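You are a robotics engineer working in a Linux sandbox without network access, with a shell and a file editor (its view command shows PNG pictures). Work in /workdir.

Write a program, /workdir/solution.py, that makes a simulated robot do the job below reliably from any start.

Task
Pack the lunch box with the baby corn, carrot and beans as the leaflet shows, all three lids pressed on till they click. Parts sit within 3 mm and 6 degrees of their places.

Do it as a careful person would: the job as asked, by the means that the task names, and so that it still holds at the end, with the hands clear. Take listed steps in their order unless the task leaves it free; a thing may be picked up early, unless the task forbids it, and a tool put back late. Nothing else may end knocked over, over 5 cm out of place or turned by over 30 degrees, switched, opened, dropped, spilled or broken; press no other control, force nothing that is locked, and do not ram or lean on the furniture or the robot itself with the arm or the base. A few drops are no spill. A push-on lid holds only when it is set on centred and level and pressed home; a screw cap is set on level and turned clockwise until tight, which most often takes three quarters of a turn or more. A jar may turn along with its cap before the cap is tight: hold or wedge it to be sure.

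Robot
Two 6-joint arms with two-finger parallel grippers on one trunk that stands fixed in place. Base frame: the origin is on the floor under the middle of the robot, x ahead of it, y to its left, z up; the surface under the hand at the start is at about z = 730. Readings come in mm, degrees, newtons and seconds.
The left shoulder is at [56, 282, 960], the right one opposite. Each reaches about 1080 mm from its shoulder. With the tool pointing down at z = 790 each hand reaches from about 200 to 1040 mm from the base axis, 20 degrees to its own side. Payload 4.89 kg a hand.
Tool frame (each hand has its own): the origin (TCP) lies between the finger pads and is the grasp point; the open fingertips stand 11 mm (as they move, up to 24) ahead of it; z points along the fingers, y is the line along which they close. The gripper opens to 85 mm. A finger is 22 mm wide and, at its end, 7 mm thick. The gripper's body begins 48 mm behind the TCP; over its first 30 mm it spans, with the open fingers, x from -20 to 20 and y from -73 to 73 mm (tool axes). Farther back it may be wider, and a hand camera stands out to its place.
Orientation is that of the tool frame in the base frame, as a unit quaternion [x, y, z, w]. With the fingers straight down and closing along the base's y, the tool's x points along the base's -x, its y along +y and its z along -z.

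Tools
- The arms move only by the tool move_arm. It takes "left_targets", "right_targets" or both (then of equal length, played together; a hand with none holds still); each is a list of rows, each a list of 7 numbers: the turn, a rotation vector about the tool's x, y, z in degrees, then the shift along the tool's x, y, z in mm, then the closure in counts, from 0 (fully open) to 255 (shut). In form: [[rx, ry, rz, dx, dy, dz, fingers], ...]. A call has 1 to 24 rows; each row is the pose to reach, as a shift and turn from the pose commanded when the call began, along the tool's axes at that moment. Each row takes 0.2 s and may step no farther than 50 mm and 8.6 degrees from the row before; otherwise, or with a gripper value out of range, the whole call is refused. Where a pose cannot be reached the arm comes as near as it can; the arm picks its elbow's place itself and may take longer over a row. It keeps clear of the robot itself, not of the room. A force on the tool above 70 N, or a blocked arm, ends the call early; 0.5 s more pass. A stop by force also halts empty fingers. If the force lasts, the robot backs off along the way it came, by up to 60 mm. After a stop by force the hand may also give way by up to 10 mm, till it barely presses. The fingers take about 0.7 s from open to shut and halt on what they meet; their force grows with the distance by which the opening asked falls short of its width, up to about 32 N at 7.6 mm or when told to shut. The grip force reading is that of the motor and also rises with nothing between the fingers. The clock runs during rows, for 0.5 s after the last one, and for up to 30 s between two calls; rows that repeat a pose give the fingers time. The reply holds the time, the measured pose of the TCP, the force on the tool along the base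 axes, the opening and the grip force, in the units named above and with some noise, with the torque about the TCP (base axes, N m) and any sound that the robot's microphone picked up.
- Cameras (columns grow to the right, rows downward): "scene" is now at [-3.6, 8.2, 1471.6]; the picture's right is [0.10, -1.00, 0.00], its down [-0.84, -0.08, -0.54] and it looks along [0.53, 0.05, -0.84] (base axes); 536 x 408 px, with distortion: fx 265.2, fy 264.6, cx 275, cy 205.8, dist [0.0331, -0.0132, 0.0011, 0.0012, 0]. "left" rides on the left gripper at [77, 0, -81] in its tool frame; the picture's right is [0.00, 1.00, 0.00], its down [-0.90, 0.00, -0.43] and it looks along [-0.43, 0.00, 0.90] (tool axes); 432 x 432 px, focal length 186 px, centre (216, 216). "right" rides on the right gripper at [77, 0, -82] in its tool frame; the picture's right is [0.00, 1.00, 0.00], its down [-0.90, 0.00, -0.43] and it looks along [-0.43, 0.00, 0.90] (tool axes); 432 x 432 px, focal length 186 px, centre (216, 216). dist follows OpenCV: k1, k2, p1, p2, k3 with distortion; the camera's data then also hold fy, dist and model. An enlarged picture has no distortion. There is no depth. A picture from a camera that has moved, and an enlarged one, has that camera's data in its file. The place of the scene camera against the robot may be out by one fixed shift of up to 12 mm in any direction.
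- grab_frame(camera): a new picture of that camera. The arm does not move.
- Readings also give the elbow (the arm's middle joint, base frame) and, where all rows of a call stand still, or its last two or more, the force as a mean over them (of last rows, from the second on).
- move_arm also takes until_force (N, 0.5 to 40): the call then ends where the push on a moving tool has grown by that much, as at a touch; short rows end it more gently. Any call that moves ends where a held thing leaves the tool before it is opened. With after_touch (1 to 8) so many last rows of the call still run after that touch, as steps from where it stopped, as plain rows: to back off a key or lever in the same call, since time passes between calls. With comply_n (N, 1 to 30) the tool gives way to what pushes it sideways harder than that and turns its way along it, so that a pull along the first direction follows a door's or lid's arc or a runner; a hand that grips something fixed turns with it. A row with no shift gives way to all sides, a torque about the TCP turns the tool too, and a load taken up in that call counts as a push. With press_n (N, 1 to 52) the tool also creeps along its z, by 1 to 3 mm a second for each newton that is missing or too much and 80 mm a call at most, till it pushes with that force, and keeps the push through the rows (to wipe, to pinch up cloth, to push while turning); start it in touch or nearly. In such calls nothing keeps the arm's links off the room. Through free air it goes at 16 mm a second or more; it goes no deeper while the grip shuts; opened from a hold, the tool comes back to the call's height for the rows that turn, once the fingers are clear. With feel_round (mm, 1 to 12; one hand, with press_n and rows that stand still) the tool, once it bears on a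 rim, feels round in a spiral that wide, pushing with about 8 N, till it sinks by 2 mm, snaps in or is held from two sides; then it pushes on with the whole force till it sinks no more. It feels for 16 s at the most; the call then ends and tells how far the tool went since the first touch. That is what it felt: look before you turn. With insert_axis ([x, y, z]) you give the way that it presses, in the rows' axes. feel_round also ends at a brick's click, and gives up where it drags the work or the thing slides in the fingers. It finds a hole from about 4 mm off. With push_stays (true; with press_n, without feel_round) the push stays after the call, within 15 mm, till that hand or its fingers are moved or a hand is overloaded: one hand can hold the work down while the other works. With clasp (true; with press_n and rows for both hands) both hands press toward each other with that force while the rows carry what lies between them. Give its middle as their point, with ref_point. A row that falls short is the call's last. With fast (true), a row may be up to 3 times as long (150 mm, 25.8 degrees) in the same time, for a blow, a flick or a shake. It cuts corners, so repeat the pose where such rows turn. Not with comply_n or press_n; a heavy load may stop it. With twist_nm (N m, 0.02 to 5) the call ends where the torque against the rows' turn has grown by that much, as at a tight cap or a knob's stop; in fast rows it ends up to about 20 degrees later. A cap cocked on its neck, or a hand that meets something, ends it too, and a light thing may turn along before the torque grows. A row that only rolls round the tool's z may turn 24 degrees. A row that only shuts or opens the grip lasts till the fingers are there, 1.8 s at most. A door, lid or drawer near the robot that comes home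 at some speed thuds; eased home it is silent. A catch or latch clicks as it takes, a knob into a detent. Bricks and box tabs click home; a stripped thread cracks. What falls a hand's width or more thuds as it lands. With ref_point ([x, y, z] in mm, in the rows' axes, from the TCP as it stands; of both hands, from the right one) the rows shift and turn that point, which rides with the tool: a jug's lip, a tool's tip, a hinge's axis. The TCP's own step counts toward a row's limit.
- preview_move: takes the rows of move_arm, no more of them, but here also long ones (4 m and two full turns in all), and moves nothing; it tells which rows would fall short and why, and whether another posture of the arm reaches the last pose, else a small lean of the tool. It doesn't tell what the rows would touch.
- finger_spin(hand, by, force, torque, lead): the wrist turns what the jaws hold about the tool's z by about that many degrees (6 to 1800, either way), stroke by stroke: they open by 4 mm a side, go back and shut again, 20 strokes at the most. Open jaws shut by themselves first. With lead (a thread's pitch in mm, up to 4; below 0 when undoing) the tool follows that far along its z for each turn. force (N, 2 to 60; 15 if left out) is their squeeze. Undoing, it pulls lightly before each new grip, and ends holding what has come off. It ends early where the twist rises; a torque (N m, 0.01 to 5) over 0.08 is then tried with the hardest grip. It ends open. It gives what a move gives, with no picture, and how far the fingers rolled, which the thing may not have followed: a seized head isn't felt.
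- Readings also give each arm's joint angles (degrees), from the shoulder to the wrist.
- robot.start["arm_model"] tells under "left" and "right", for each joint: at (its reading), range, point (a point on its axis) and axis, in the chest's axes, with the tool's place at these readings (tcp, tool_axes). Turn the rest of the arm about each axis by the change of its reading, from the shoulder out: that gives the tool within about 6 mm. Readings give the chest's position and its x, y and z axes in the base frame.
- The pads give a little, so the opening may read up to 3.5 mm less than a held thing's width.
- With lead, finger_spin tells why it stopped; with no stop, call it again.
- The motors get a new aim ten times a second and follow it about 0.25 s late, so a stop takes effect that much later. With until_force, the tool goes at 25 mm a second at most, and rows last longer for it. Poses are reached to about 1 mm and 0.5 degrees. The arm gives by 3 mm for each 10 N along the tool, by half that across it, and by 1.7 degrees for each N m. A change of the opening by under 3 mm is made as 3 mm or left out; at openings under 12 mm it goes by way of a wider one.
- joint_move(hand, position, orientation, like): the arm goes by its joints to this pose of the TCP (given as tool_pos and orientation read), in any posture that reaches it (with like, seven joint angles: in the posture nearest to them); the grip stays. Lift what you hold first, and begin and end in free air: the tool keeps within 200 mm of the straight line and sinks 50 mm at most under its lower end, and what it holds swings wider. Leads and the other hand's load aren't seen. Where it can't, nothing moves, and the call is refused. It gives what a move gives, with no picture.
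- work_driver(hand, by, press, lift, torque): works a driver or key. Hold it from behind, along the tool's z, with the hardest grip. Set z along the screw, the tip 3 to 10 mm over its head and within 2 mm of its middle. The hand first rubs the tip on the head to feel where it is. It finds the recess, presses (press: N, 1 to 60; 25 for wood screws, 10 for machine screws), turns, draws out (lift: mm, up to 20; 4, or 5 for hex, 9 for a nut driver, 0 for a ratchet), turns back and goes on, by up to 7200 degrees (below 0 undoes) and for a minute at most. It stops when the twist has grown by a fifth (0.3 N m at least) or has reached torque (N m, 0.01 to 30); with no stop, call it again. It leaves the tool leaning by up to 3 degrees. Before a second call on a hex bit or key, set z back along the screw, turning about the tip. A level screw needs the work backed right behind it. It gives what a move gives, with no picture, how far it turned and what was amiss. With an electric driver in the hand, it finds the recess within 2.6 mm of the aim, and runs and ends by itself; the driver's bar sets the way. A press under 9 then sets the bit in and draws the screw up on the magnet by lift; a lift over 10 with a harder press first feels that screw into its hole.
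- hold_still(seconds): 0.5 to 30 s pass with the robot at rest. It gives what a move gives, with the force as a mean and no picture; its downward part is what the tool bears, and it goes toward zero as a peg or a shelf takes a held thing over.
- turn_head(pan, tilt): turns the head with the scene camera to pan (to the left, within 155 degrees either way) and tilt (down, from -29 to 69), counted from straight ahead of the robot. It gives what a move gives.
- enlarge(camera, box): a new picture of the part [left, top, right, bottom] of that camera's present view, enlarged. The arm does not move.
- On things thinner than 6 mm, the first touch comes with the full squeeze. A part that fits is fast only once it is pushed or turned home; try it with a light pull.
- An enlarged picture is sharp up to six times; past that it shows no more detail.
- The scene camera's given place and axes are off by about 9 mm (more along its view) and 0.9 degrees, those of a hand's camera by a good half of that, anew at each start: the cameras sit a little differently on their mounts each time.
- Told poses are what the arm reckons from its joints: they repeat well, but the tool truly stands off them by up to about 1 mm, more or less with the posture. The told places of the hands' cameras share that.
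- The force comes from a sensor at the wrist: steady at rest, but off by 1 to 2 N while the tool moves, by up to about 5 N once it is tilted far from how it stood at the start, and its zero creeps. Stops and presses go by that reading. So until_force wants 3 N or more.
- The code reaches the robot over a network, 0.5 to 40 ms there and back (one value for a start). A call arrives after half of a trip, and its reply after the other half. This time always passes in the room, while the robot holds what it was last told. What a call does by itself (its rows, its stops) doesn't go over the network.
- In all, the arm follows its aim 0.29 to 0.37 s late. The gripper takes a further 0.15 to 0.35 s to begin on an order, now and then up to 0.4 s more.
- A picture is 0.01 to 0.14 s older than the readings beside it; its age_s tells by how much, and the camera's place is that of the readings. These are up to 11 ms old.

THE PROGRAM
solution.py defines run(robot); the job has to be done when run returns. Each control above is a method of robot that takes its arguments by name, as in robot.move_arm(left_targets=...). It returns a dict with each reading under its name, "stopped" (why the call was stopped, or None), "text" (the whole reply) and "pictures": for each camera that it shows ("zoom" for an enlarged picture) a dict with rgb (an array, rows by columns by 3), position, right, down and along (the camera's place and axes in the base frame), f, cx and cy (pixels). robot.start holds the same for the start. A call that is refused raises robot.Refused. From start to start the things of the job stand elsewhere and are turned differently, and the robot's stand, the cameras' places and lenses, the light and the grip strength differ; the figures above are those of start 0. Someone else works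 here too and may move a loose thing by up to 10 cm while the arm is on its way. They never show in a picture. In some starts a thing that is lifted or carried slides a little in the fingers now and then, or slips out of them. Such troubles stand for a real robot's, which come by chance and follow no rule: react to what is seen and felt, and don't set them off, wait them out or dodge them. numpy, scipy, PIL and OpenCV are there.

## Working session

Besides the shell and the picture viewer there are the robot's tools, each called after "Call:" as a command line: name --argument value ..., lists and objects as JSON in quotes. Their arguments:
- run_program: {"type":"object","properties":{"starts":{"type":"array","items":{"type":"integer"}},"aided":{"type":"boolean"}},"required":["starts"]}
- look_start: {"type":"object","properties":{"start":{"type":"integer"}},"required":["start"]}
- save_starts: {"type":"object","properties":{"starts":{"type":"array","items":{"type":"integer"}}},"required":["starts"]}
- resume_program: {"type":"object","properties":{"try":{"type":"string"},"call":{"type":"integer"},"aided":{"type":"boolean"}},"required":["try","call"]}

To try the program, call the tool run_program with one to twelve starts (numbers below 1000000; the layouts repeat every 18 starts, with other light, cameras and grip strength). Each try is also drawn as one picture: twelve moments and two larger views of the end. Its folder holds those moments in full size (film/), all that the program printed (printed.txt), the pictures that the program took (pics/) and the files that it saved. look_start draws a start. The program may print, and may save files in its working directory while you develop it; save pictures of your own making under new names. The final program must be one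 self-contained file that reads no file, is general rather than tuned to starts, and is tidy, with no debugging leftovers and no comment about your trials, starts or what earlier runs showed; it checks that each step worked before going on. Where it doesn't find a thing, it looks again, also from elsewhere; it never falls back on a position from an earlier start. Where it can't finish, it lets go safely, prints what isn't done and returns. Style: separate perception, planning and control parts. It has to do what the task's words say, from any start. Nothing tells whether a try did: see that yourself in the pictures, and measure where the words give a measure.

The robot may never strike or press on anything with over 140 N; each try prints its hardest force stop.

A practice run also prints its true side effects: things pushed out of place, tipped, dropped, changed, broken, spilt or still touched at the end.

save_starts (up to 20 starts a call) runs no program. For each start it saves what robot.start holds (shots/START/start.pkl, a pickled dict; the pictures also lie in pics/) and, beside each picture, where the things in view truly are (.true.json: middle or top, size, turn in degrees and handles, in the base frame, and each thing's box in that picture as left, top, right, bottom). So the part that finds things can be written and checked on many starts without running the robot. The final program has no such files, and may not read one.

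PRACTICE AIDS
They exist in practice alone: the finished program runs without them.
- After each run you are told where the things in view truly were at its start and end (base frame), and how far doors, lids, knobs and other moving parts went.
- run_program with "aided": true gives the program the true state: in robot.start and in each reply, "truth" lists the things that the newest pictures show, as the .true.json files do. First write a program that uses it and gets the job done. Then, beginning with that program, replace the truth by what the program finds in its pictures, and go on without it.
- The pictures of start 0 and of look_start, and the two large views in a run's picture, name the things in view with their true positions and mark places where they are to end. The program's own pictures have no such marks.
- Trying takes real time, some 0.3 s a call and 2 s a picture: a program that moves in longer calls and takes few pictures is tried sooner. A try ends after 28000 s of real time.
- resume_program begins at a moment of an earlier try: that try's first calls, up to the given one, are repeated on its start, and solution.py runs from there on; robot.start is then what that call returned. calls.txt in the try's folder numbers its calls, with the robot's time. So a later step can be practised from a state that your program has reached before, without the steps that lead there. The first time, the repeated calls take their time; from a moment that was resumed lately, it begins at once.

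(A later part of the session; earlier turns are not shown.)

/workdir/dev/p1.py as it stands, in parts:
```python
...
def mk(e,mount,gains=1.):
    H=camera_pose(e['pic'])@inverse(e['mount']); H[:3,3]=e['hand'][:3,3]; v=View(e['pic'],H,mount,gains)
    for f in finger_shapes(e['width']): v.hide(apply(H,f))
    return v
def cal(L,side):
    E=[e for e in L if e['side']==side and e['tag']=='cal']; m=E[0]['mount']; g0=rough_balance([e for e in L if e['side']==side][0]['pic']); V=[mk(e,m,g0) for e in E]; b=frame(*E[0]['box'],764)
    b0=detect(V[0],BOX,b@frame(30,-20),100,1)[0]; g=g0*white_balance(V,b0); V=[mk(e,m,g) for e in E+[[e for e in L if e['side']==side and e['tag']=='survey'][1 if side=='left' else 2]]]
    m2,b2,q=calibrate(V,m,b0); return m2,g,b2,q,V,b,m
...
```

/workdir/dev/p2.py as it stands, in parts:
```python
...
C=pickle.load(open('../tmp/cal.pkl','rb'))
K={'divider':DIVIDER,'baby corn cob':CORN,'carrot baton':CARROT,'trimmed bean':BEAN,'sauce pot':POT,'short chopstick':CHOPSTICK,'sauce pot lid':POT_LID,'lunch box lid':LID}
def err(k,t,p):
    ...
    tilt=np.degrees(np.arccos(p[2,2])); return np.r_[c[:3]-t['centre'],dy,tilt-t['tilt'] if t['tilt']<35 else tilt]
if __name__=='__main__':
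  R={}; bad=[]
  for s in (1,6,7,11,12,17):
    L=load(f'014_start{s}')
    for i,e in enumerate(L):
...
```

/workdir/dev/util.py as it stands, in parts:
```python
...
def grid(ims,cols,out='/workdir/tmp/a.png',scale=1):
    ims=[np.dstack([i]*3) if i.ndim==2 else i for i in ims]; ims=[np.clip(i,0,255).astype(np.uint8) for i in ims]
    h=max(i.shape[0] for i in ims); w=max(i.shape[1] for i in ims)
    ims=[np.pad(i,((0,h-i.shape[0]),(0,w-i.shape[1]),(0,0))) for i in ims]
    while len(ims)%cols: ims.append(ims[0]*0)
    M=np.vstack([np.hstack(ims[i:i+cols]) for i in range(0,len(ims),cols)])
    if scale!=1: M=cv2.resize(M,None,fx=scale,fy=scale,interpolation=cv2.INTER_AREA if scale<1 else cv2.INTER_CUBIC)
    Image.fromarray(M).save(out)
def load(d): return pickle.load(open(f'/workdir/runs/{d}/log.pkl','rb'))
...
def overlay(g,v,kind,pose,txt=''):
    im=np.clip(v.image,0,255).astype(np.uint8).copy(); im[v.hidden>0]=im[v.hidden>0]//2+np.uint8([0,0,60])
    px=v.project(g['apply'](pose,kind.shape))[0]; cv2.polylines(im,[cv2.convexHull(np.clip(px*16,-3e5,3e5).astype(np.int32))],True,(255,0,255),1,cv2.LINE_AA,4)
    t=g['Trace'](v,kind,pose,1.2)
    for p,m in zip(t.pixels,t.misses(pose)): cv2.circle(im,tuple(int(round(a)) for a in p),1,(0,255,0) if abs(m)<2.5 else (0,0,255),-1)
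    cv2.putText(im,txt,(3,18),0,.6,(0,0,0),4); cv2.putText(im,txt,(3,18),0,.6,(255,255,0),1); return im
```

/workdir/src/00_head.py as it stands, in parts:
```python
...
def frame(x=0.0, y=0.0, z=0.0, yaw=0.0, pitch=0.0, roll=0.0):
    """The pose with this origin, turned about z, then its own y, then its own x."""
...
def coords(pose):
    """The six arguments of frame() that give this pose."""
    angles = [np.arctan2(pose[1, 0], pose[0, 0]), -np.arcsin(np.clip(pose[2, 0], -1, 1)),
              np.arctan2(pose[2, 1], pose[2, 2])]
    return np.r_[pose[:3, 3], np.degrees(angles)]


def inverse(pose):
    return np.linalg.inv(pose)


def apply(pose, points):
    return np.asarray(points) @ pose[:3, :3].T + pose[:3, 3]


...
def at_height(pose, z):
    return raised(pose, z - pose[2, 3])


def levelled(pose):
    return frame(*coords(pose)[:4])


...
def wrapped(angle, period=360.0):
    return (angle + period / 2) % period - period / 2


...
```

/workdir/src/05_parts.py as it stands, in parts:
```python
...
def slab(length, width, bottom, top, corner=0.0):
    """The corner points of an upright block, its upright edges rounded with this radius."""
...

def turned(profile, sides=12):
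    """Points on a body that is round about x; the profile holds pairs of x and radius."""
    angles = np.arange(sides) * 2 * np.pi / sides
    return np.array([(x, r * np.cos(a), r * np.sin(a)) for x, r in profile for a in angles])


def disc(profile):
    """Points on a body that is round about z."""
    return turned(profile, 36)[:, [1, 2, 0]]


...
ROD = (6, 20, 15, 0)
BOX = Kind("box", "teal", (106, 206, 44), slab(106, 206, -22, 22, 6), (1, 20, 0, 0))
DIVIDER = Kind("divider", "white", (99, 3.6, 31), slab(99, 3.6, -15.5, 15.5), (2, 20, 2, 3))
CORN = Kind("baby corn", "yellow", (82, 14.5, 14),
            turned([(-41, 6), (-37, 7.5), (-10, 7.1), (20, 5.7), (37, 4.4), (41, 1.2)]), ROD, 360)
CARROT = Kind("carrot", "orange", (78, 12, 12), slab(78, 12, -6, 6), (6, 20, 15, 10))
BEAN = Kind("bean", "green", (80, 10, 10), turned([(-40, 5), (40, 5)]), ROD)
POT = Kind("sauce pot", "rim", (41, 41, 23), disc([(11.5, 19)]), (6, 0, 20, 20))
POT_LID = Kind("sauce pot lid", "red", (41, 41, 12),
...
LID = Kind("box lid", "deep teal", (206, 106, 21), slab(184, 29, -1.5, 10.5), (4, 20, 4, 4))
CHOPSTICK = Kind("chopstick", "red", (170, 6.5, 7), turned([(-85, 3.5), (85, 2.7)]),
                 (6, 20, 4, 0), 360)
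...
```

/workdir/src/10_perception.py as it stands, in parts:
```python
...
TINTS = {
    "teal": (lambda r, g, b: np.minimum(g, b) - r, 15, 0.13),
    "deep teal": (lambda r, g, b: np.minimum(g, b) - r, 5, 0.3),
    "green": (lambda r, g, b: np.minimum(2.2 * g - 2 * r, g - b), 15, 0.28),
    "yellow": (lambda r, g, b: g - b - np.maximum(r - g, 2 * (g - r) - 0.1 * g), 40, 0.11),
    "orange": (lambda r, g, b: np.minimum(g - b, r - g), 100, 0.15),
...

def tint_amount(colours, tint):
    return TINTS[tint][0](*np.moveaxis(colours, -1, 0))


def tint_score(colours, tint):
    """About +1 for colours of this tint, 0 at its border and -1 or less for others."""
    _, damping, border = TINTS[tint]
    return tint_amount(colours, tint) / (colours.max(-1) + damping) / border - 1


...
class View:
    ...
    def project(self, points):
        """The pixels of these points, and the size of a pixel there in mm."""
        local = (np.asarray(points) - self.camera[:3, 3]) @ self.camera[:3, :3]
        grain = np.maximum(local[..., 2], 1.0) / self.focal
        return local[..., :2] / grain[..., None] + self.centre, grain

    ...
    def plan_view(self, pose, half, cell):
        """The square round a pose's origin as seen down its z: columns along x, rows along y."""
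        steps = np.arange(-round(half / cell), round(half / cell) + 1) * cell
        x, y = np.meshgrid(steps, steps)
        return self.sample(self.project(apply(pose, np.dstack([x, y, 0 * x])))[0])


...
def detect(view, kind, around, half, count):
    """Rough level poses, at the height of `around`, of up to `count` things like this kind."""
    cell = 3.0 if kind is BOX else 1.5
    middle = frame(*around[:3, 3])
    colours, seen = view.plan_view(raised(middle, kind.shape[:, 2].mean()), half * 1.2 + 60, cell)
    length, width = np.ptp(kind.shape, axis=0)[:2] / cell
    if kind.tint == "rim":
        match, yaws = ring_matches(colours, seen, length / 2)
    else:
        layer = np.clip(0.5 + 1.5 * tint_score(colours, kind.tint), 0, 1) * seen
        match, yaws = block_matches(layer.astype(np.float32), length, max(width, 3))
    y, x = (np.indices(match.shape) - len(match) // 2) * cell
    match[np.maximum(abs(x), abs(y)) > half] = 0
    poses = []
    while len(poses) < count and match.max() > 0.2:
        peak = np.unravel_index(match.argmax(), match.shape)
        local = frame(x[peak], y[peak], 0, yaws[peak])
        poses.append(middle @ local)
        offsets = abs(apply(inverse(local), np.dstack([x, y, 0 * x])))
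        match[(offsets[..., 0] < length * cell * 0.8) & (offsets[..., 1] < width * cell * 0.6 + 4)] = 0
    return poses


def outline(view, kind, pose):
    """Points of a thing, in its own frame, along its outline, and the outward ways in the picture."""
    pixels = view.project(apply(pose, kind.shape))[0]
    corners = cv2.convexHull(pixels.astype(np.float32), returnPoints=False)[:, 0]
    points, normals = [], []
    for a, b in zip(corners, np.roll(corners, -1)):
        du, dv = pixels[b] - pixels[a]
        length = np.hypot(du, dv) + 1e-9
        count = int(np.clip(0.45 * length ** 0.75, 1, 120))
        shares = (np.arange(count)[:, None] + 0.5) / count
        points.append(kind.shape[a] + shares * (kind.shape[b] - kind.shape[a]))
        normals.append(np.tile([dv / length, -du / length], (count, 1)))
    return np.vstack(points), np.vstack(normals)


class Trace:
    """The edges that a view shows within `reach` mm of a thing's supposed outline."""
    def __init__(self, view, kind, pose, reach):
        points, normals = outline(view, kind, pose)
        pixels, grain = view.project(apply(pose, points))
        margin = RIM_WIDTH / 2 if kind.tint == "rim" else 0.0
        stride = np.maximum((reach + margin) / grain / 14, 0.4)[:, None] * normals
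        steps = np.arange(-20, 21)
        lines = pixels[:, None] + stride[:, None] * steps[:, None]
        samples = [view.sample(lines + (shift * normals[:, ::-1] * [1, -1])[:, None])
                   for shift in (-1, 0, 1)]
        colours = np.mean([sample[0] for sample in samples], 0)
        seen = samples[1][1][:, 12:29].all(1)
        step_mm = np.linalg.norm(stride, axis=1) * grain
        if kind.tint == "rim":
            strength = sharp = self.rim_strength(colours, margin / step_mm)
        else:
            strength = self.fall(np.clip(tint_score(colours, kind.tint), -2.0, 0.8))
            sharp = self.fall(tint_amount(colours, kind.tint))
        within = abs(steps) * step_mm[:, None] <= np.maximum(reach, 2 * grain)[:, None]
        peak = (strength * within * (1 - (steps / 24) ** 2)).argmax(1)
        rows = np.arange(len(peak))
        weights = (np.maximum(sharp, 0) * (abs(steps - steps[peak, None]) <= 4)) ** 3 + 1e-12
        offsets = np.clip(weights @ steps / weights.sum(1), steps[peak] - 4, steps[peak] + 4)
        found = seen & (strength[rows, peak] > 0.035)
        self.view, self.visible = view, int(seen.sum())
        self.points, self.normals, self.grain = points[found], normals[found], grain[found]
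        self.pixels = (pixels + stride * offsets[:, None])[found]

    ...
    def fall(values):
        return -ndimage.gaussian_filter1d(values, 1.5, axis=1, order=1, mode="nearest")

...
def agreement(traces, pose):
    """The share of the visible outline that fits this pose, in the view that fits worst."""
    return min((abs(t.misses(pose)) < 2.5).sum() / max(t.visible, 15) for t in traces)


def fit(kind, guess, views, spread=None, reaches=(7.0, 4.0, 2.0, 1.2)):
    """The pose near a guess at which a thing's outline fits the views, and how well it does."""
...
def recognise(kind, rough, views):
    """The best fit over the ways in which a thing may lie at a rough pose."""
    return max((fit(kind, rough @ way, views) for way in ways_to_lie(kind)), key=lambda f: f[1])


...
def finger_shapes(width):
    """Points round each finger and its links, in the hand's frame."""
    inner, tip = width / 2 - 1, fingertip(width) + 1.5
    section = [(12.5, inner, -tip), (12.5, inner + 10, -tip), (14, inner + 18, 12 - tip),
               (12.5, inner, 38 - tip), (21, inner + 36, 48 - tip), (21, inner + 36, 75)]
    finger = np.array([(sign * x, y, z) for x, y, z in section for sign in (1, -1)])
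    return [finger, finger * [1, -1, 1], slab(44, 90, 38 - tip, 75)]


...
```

View /workdir/tmp/a.png

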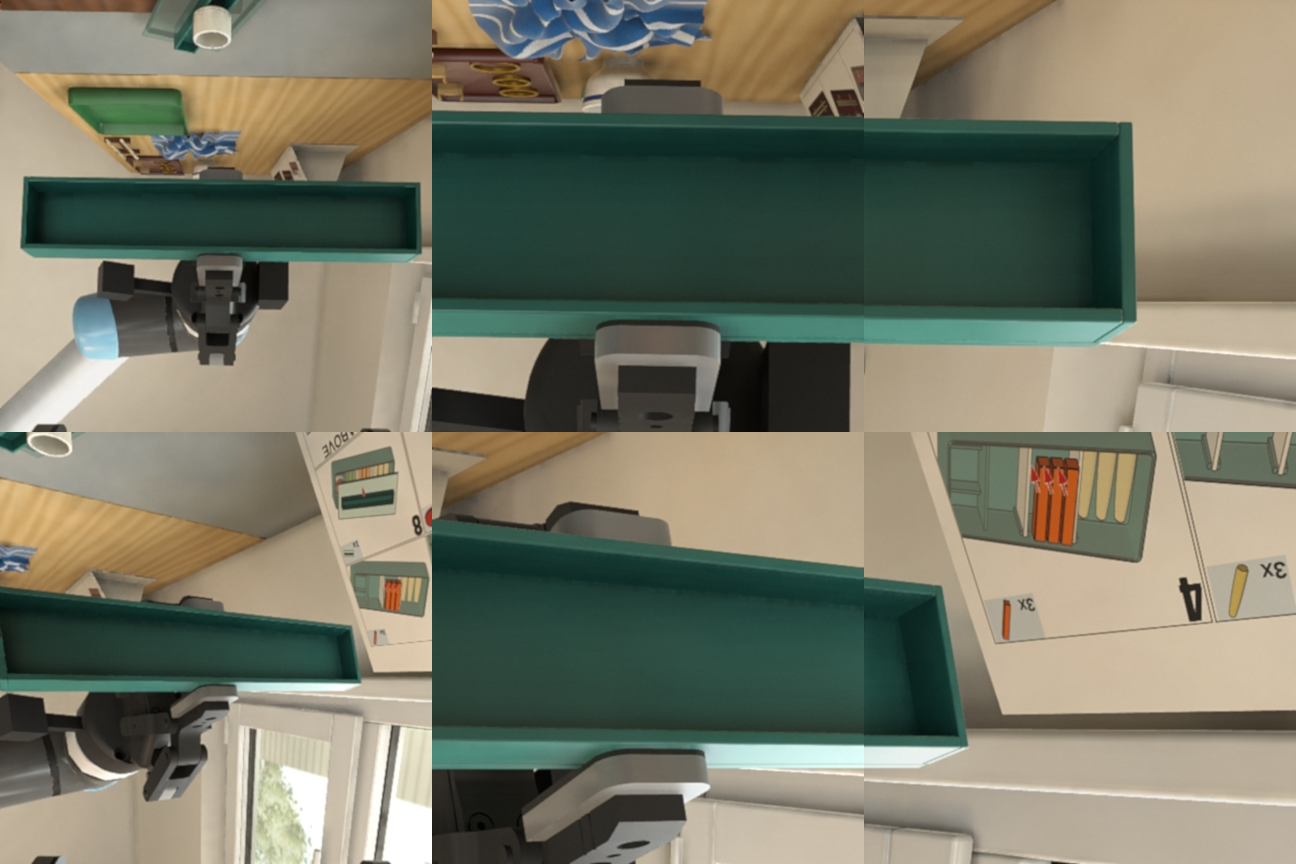

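```bash
cd /workdir/dev && cat > p4.py <<'EOF'
from p2 import *
from dataclasses import replace
np.set_printoptions(precision=2,suppress=True,linewidth=200)
def dims(k,f,p,q,V):
    p=np.array(p,float); n=len(p)
    for reach in(3,1.5,1.2):
        kk=replace(k,shape=f(p)); tr=[Trace(v,kk,q,reach) for v in V]; tr=[t for t in tr if len(t.points)>10]
        def res(x):
            S=apply(q@frame(x[n],x[n+1],0,x[n+2]),f(x[:n]))
            return np.concatenate([((t.view.project(S)[0]@t.normals.T).max(0)-(t.pixels*t.normals).sum(1))*t.grain for t in tr])
        r=least_squares(res,np.r_[p,0,0,0],loss='soft_l1',f_scale=.2); p=r.x[:n]; q=q@frame(r.x[n],r.x[n+1],0,r.x[n+2])
    return p,q,np.median(abs(r.fun))
if __name__=='__main__':
  for s in (1,7,11,12,17):
    L=load(f'014_start{s}'); bx,by=L[0]['box']
    V=[mk(e,*C[s,'right']) for e in L if e['side']=='right' and e['tag'].startswith('wide') and ('lid' in e['tag'] or 'chop' in e['tag'])]
    q=recognise(COVER,detect(V[-2],COVER,frame(bx+33,by-275,749),60,1)[0],V[-2:])[0]; q=at_height(levelled(q),749)
    p,q,r=dims(COVER,lambda p:slab(p[0],p[1],-7,p[2]),[190,35.6,7],q,V); print(s,'cover',p,coords(q)[:4]-[bx,by,0,0],round(r,2))
    t=[e['thing'] for e in L if e['tag']=='close0 lunch box lid'][0]; V=V[-2:]+[mk(e,*C[s,'right']) for e in L if e['tag'][7:]=='lunch box lid']
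    p,q,r=dims(LID,lambda p:slab(p[0],p[1],p[3],p[2]),[184,29,10.5,0],frame(*t['centre'][:2],752.5,t['yaw']),V); print(s,'case',p,coords(q)[:4]-[bx,by,0,0],round(r,2))
    V=[mk(e,*C[s,'right']) for e in L if e['side']=='right' and e['tag']=='cal']
    p,q,r=dims(BOX,lambda p:slab(p[0],p[1],p[2],p[3],p[4]),[106,206,-22,22,6],frame(bx,by,764),V); print(s,'box',p,round(r,2))
EOF
python3 p4.py
```

```text
1 cover [189.83  35.08   9.03] [  33.42 -274.24  749.     90.11] 0.21
1 case [186.25  28.46  10.46   3.92] [ 140.22 -275.58  752.5   -89.12] 0.46
1 box [106.17 206.23 -16.12  21.67   5.83] 0.11
7 cover [190.07  35.67   8.78] [  33.16 -274.59  749.     90.24] 0.21
7 case [184.   29.   10.5   0. ] [ 140.  -275.   752.5  -90. ] 0.51
7 box [106.23 206.26 -15.92  21.61   5.9 ] 0.09
11 cover [189.96  35.02   8.45] [  33.24 -275.    749.     90.02] 0.22
11 case [187.88  27.44   6.88   6.76] [ 140.38 -273.45  752.5   -88.89] 0.33
11 box [106.05 206.12 -14.9   21.82   5.79] 0.1
12 cover [190.47  35.54   8.4 ] [  33.83 -275.23  749.     90.26] 0.25
12 case [184.52  27.39   9.62   6.64] [ 153.88 -342.02  752.5   -91.65] 0.24
12 box [106.32 206.13 -17.5   21.6    5.86] 0.1
17 cover [189.69  34.96   9.26] [  33.44 -274.95  749.     90.02] 0.25
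17 case [183.57  28.25   7.34  -0.03] [ 157.35 -373.32  752.5   -94.78] 0.44
17 box [106.19 206.15 -16.43  21.75   5.87] 0.1
```

```bash
cd /workdir && python3 - <<'EOF'
s=open('src/05_parts.py').read()
s=s.replace("turned([(-41, 6), (-37, 7.5), (-10, 7.1), (20, 5.7), (37, 4.4), (41, 1.2)])","turned([(-41, 6.5), (-37, 7.8), (-10, 7.7), (20, 6.4), (36, 5.1), (41, 2.1)])")
s=s.replace("turned([(-40, 5), (40, 5)])","turned([(-40, 5.4), (40, 5.4)])").replace("turned([(-85, 3.5), (85, 2.7)])","turned([(-85, 4.2), (85, 2.3)])").replace("disc([(11.5, 19)])","disc([(11.5, 19.2)])")
s=s.replace("slab(78, 12, -6, 6)","bevelled(78, 12, 12, 0.7)").replace("slab(106, 206, -22, 22, 6)","np.vstack([slab(106.2, 206.2, -19, 21.7, 6), slab(102, 202, -22, -22, 4)])")
s=s.replace('''def turned(''','''def bevelled(length, width, height, bevel):
    return np.vstack([slab(length, width, bevel - height / 2, height / 2 - bevel),
                      slab(length - 2 * bevel, width - 2 * bevel, -height / 2, height / 2)])


def turned(''',1).replace("(2, 20, 2, 3))","(0.5, 20, 0.5, 1))")
open('src/05_parts.py','w').write(s)
EOF
cd dev && python3 p1.py | grep -v "^   " | cut -c1-120 | head -4; python3 p2.py
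```

```text
1 left [0.87 0.98 1.15] [-1.63 -6.11 -2.65 -0.05  0.12  0.34] [0.07 0.08 0.   0.04] 0.87 0.2
1 right [0.88 0.97 1.15] [ 0.93 -5.57 -0.7  -0.11  0.62 -0.25] [-0.15  0.54  0.    0.05] 0.89 0.2
6 left [0.89 1.01 1.11] [ -2.18   4.65 -29.09   0.07  -0.23   0.23] [-0.04  0.29 -0.   -0.07] 0.89 0.2
6 right [0.88 1.01 1.11] [ 3.34 -0.21 -2.37  0.12  0.02  0.06] [ 0.51 -0.17 -0.   -0.01] 0.93 0.2
divider 12 mean [ 0.1  -0.27  0.74  0.05  0.74] max [1.05 1.06 0.99 0.37 1.73 7.65 5.84] q [0.76 0.76] [0.64 0.16]
baby corn 18 mean [-0.24 -0.    0.9  -0.02 -0.03] max [ 2.83  1.   16.29  0.56  6.8   7.5   7.85] q [1.   0.99] [0.98 0.89]
carrot 18 mean [-0.1   0.03  1.12 -0.03  1.37] max [ 0.6   1.67 11.53  0.58  5.99  5.41  5.82] q [1. 1.] [0.95 0.62]
sauce pot 6 mean [ 0.19 -0.11  1.87  0.    0.52] max [ 1.36  1.04 11.44  0.    1.67  4.5   0.77] q [1. 1.] [1.   0.99]
chopstick 12 mean [0.42 0.37 2.69 0.08 0.24] max [ 0.96  1.95 15.13  0.33  0.6   4.74  3.55] q [1.   0.97] [0.99 0.91]
sauce pot lid 6 mean [ 0.14 -0.18  1.56  0.    2.37] max [ 0.64  1.48 11.1   0.    3.04  6.18  1.21] q [1. 1.] [1.   0.98]
box lid 6 mean [ 1.09 -0.45  1.53  0.14  4.82] max [ 1.62  1.81  9.73  0.47  8.01 21.48 10.58] q [0.97 0.93] [0.87 0.66]
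bean 18 mean [-0.29  0.07  0.47  0.13  0.3 ] max [1.03 0.81 1.84 0.67 1.78 6.36 6.54] q [1. 1.] [1.   0.78]
14
```

```bash
cd /workdir/dev && cat > p5.py <<'EOF'
from p2 import *
ims=[]
for s in (1,11,17):
    L=load(f'014_start{s}'); E=[e for e in L if e['tag'][7:]=='lunch box lid']; t=E[0]['thing']; V=[mk(e,*C[s,'right']) for e in E]
    p,q=fit(LID,frame(*t['centre'],t['yaw']),V); print(coords(p).round(1))
    ims+=[overlay(globals(),v,LID,p,f'{q:.2f}') for v in V]; ims.append(np.clip(tint_score(V[0].image,'deep teal')*100+128,0,255))
    V=[mk(e,*C[s,'right']) for e in L if e['side']=='right' and e['tag'] in('cal','survey')]; p,q=fit(BOX,frame(*L[0]['box'],764),V[3:]); ims.append(overlay(globals(),V[{1:2,11:-1,17:3}[s]],BOX,p))
grid(ims,4)
EOF
python3 p5.py
```

```text
[ 6.636e+02 -3.444e+02  7.526e+02 -9.010e+01 -4.000e-01  3.500e+00]
[ 7.144e+02 -2.451e+02  7.518e+02 -8.990e+01  7.000e-01  6.900e+00]
[ 779.9 -443.5  750.4  -94.8    1.8   -1.7]
```

View /workdir/tmp/a.png

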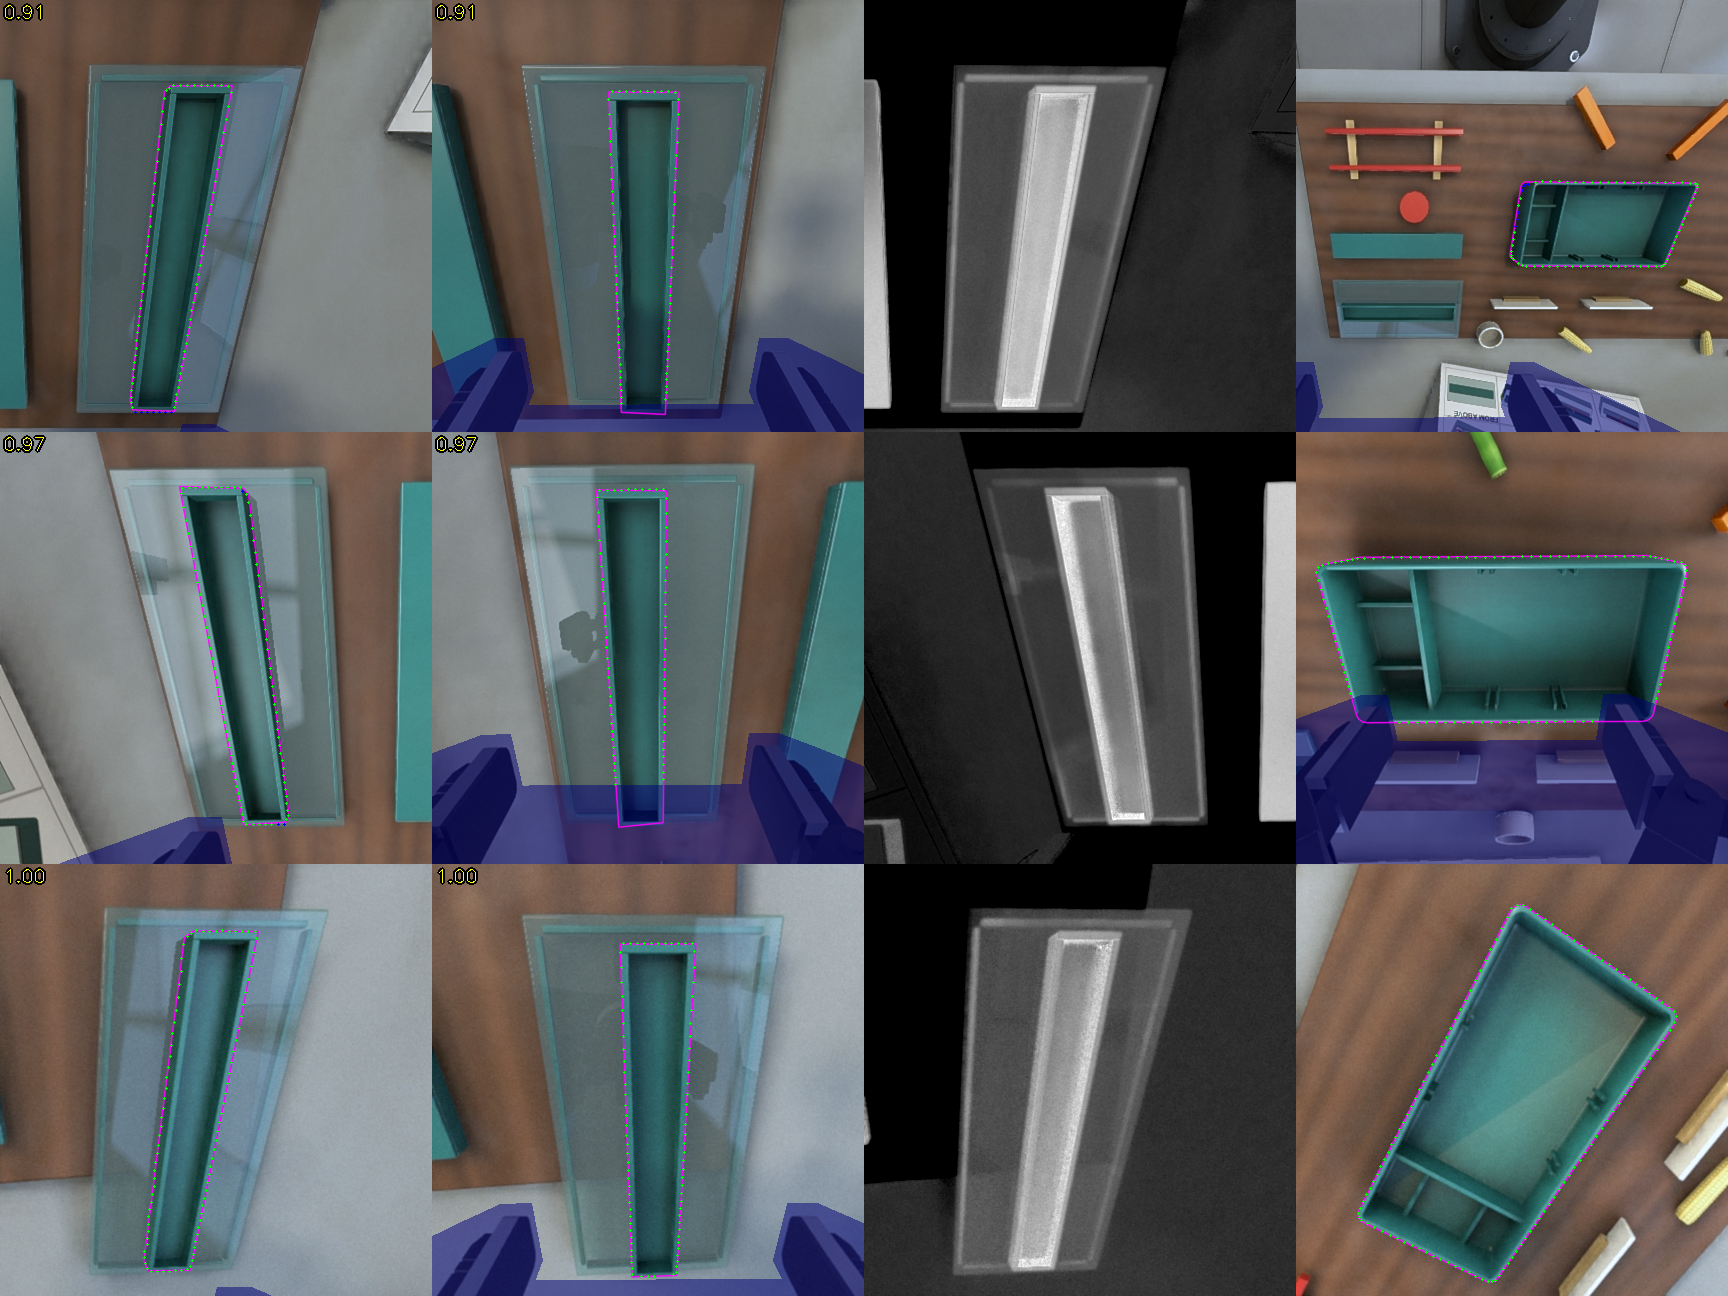

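```bash
cd /workdir && python3 - <<'EOF'
s=open('src/10_perception.py').read()
s=s.replace('''            strength = self.fall(np.clip(tint_score(colours, kind.tint), -2.0, 0.8))
            sharp = self.fall(tint_amount(colours, kind.tint))
''','''            score = tint_score(colours, kind.tint)
            strength, sharp = self.fall(np.clip(score, -1.5, 0.8)), self.fall(score)
''')
s=s.replace('''def tint_amount(colours, tint):
    return TINTS[tint][0](*np.moveaxis(colours, -1, 0))


''','').replace('''    _, damping, border = TINTS[tint]
    return tint_amount(colours, tint) /''','''    amount, damping, border = TINTS[tint]
    return amount(*np.moveaxis(colours, -1, 0)) /''')
s=s.replace("slab(44, 90, 38 - tip, 75)","slab(44, 90, 44, 75)").replace("- r, 15, 0.13)","- r, 40, 0.11)")
open('src/10_perception.py','w').write(s)
EOF
cd dev; python3 p1.py | grep -v "^   " | cut -c1-120; python3 p4.py; python3 - <<'EOF'
from p1 import *
for s in (1,6,7,11,12,17):
  L=load(f'014_start{s}')
  for side in('left','right'):
    m2,g,b2,q,V,b,m=cal(L,side); print(s,side,[coords(inverse(b)@detect(v,BOX,b,100,1)[0])[[0,1,3]].round().tolist() for v in V])
EOF
```

```text
1 left [0.87 0.98 1.15] [-1.61 -6.24 -2.4  -0.07  0.11  0.32] [0.08 0.06 0.   0.05] 0.7 0.2
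1 right [0.89 0.97 1.15] [ 0.81 -5.7  -0.47 -0.1   0.64 -0.27] [-0.11  0.52  0.    0.06] 0.89 0.2
6 left [0.88 1.01 1.11] [ -2.13   4.4  -28.72   0.05  -0.24   0.2 ] [-0.02  0.3  -0.   -0.04] 0.85 0.2
6 right [0.88 1.01 1.11] [ 3.3  -0.4  -2.07  0.14  0.02  0.04] [ 0.52 -0.16 -0.   -0.01] 0.8 0.2
7 left [0.88 0.98 1.14] [ 4.55  5.61 -4.15  0.3  -0.13  0.38] [-0.34  0.16 -0.    0.05] 0.97 0.2
7 right [0.92 0.97 1.1 ] [ 1.94  2.42  3.52 -0.28 -0.2   0.05] [ 1.17 -0.47 -0.   21.91] 0.03 0.3
11 left [0.93 1.01 1.06] [-4.68 -0.39  2.57 -0.11  0.29 -0.23] [0.26 0.5  0.   0.15] 0.98 0.2
11 right [0.93 1.01 1.06] [ 5.73  8.01  0.72  0.3   0.07 -0.05] [ 0.02  0.17 -0.    0.11] 0.79 0.2
12 left [0.84 1.   1.16] [ -4.94   2.05 -14.47   0.59  -0.03  -0.29] [-0.16 -0.26 -0.    0.03] 0.79 0.2
12 right [0.83 0.99 1.19] [ 1.58 -1.9  -0.46 -0.31 -0.42  0.25] [ 0.79 -0.26  0.    0.04] 0.95 0.2
17 left [0.93 0.99 1.08] [-0.79  3.76 -5.2   0.59 -0.   -0.18] [-0.01  0.21 -0.    0.05] 0.92 0.2
17 right [0.94 0.99 1.07] [-4.18 -5.16  8.66  0.1   0.21 -0.35] [  0.61 -19.5    0.    -0.06] 0.53 0.3
1 cover [190.3   35.74   8.63] [  33.48 -274.36  749.     90.08] 0.19
1 case [187.58  28.     8.51   1.48] [ 140.41 -276.02  752.5   -89.22] 0.23
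1 box [106.47 206.43 -15.1   21.4    6.14] 0.12
7 cover [187.68  34.75  20.06] [  33.95 -273.25  749.     89.97] 0.52
7 case [185.84  28.41   9.86   2.11] [ 142.35 -273.97  752.5   -90.22] 0.83
7 box [107.39 208.43  -7.84  27.89   6.22] 0.54
11 cover [190.53  35.42   7.74] [  33.05 -274.92  749.     90.19] 0.2
11 case [189.46  23.64   5.91  -0.4 ] [ 140.02 -272.86  752.5   -89.89] 0.65
11 box [106.41 206.3  -14.08  21.48   6.03] 0.14
12 cover [190.96  36.21   8.08] [  33.81 -275.14  749.     90.42] 0.3
12 case [184.   29.   10.5   0. ] [ 153.  -341.   752.5  -92. ] 0.86
12 box [106.65 206.19 -16.63  21.4    6.22] 0.13
17 cover [190.35  35.68   8.55] [  33.48 -275.02  749.     89.95] 0.24
17 case [185.95  28.4    3.7    0.41] [ 157.08 -373.91  752.5   -94.01] 0.54
17 box [106.6  206.51 -15.2   21.19   6.16] 0.13
1 left [[6.0, 9.0, 0.0], [6.0, -6.0, 0.0], [-42.0, -6.0, 5.0], [-21.0, 18.0, 155.0], [0.0, -27.0, 0.0], [15.0, -15.0, 165.0], [9.0, -15.0, 0.0]]
1 right [[3.0, -9.0, 0.0], [3.0, 6.0, 0.0], [-6.0, 27.0, 0.0], [-30.0, -33.0, 35.0], [0.0, 51.0, 0.0], [15.0, 18.0, 15.0], [3.0, 15.0, 5.0]]
6 left [[6.0, 9.0, 0.0], [9.0, -6.0, 0.0], [-36.0, -6.0, 5.0], [-12.0, 27.0, 0.0], [0.0, -27.0, 0.0], [12.0, -3.0, 160.0], [9.0, -15.0, 0.0]]
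6 right [[3.0, -9.0, 0.0], [3.0, 6.0, 0.0], [-27.0, 30.0, 160.0], [-27.0, -30.0, 35.0], [0.0, 39.0, 15.0], [15.0, 15.0, 15.0], [9.0, 15.0, 0.0]]
7 left [[6.0, 9.0, 0.0], [6.0, -6.0, 0.0], [-36.0, -6.0, 5.0], [-12.0, 27.0, 0.0], [-3.0, -27.0, 0.0], [18.0, -18.0, 170.0], [3.0, -15.0, 20.0]]
7 right [[3.0, -9.0, 25.0], [6.0, 27.0, 0.0], [-39.0, -30.0, 165.0], [-30.0, 24.0, 175.0], [-3.0, 45.0, 15.0], [18.0, -15.0, 165.0], [0.0, 42.0, 30.0]]
11 left [[3.0, 9.0, 0.0], [6.0, -6.0, 0.0], [-15.0, -6.0, 10.0], [-18.0, 15.0, 165.0], [0.0, -27.0, 0.0], [15.0, -15.0, 165.0], [6.0, -15.0, 160.0]]
11 right [[0.0, -9.0, 0.0], [3.0, 6.0, 0.0], [-9.0, 3.0, 0.0], [-18.0, 21.0, 170.0], [-3.0, 42.0, 25.0], [18.0, -18.0, 170.0], [6.0, 18.0, 0.0]]
12 left [[3.0, 9.0, 0.0], [9.0, -6.0, 0.0], [-9.0, -6.0, 0.0], [-12.0, 0.0, 165.0], [0.0, 6.0, 30.0], [12.0, 12.0, 25.0], [6.0, -15.0, 0.0]]
12 right [[3.0, -9.0, 0.0], [9.0, 6.0, 0.0], [-6.0, 3.0, 0.0], [-12.0, 15.0, 165.0], [3.0, 36.0, 150.0], [15.0, -15.0, 165.0], [6.0, 15.0, 20.0]]
17 left [[6.0, 9.0, 0.0], [3.0, -6.0, 0.0], [-36.0, -6.0, 5.0], [-12.0, 27.0, 0.0], [0.0, -27.0, 0.0], [12.0, 3.0, 20.0], [6.0, -15.0, 0.0]]
17 right [[9.0, -9.0, 0.0], [6.0, 6.0, 0.0], [-30.0, -30.0, 35.0], [-24.0, -27.0, 35.0], [3.0, 42.0, 150.0], [15.0, -18.0, 165.0], [9.0, 15.0, 0.0]]
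```

```bash
cd /workdir && python3 - <<'EOF'
s=open('src/10_perception.py').read()
s=s.replace("    cell = 3.0 if kind is BOX else 1.5\n    middle = frame(*around[:3, 3])","    middle, cell = frame(*around[:3, 3]), 1.5")
s=s.replace('''def outline(view''','''def detect_box(view, around, half):
    """The rough pose of the biggest broad teal patch, or None."""
    middle, cell = frame(*around[:3, 3]), 3.0
    colours, seen = view.plan_view(middle, half + 140, cell)
    teal = ndimage.binary_closing((tint_score(colours, BOX.tint) > 0) & seen)
    teal = ndimage.binary_opening(ndimage.binary_fill_holes(teal), iterations=3).astype(np.uint8)
    patches = cv2.findContours(teal, cv2.RETR_EXTERNAL, cv2.CHAIN_APPROX_SIMPLE)[0]
    fits = []
    for centre, (across, along), yaw in map(cv2.minAreaRect, patches):
        if min(across, along) * cell > 0.8 * BOX.size[0]:
            x, y = (np.array(centre) - len(teal) // 2) * cell
            rough = middle @ frame(x, y, 0, wrapped(yaw + 90 * (across > along), 180))
            fits.append(fit(BOX, rough, [view], (30, 30, 15, 20, 0, 0), (24.0, 16.0, 8.0, 4.0, 2.0)))
    return [pose for pose, quality in sorted(fits, key=lambda f: -f[1]) if quality > 0.5]


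def outline(view''').replace('"""The rough pose of the biggest broad teal patch, or None."""','"""The poses of broad teal patches that have the box\'s outline, the likeliest first."""')
open('src/10_perception.py','w').write(s)
s=open('dev/p1.py').read()
s=s.replace("b0=detect(V[0],BOX,b@frame(30,-20),100,1)[0]","b0=at_height(detect_box(V[0],b@frame(30,-20),100)[0],764)")
open('dev/p1.py','w').write(s)
EOF
cd dev; python3 p1.py | grep -v "^   " | cut -c1-120; python3 - <<'EOF'
from p1 import *
ims=[]
for s,side in ((1,'left'),(11,'right')):
    L=load(f'014_start{s}'); m2,g,b2,q,V,b,m=cal(L,side); print([round(agreement([Trace(v,BOX,b2,1.2)],b2),2) for v in V])
    for v in (V[-1],V[-2],V[2]):
        o=overlay(globals(),v,BOX,b2); P=apply(b2,slab(106,206,-22,-22)); c=v.project(P[np.linalg.norm(P-v.camera[:3,3],axis=1).argmin()])[0].astype(int).clip(54,378)
        ims+=[cv2.resize(i[c[1]-54:c[1]+54,c[0]-54:c[0]+54],None,fx=3.5,fy=3.5) for i in(v.image*1.6,o)]
grid(ims,4)
EOF
```

```text
1 left [0.87 0.98 1.16] [-1.61 -6.25 -2.38 -0.07  0.11  0.32] [0.08 0.06 0.   0.05] 0.73 0.2
1 right [0.89 0.97 1.15] [ 0.81 -5.7  -0.47 -0.1   0.64 -0.27] [-0.11  0.52  0.    0.06] 0.89 0.2
6 left [0.88 1.01 1.11] [ -2.14   4.4  -28.73   0.05  -0.23   0.2 ] [-0.02  0.3  -0.   -0.04] 0.85 0.2
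6 right [0.89 1.01 1.1 ] [ 3.31 -0.39 -2.09  0.14  0.02  0.04] [ 0.52 -0.16 -0.   -0.01] 0.78 0.2
7 left [0.88 0.98 1.14] [ 4.55  5.61 -4.14  0.3  -0.13  0.38] [-0.34  0.16 -0.    0.05] 0.97 0.2
7 right [0.93 0.97 1.09] [ 0.45 -0.52 11.6   0.12 -0.24  0.08] [-0.08  0.35  0.    0.09] 0.89 0.2
11 left [0.93 1.01 1.06] [-4.68 -0.39  2.58 -0.11  0.29 -0.23] [0.26 0.5  0.   0.15] 0.98 0.2
11 right [0.93 1.01 1.06] [ 5.73  8.01  0.72  0.3   0.07 -0.05] [ 0.02  0.17 -0.    0.11] 0.79 0.2
12 left [0.84 1.   1.18] [ -4.93   2.08 -14.39   0.59  -0.03  -0.28] [-0.16 -0.26 -0.    0.03] 0.79 0.2
12 right [0.84 0.99 1.19] [ 1.58 -1.91 -0.47 -0.31 -0.42  0.25] [ 0.79 -0.26  0.    0.04] 0.95 0.2
17 left [0.93 0.99 1.08] [-0.79  3.76 -5.19  0.59 -0.   -0.18] [-0.01  0.21 -0.    0.05] 0.92 0.2
17 right [0.94 0.99 1.07] [-4.25 -4.8   8.63  0.1   0.24 -0.29] [ 0.62 -0.03  0.   -0.03] 0.88 0.2
[np.float64(1.0), np.float64(1.0), np.float64(1.0), np.float64(1.0), np.float64(1.0), np.float64(0.74), np.float64(0.97)]
[np.float64(1.0), np.float64(1.0), np.float64(1.0), np.float64(0.98), np.float64(1.0), np.float64(0.97), np.float64(0.79)]
```

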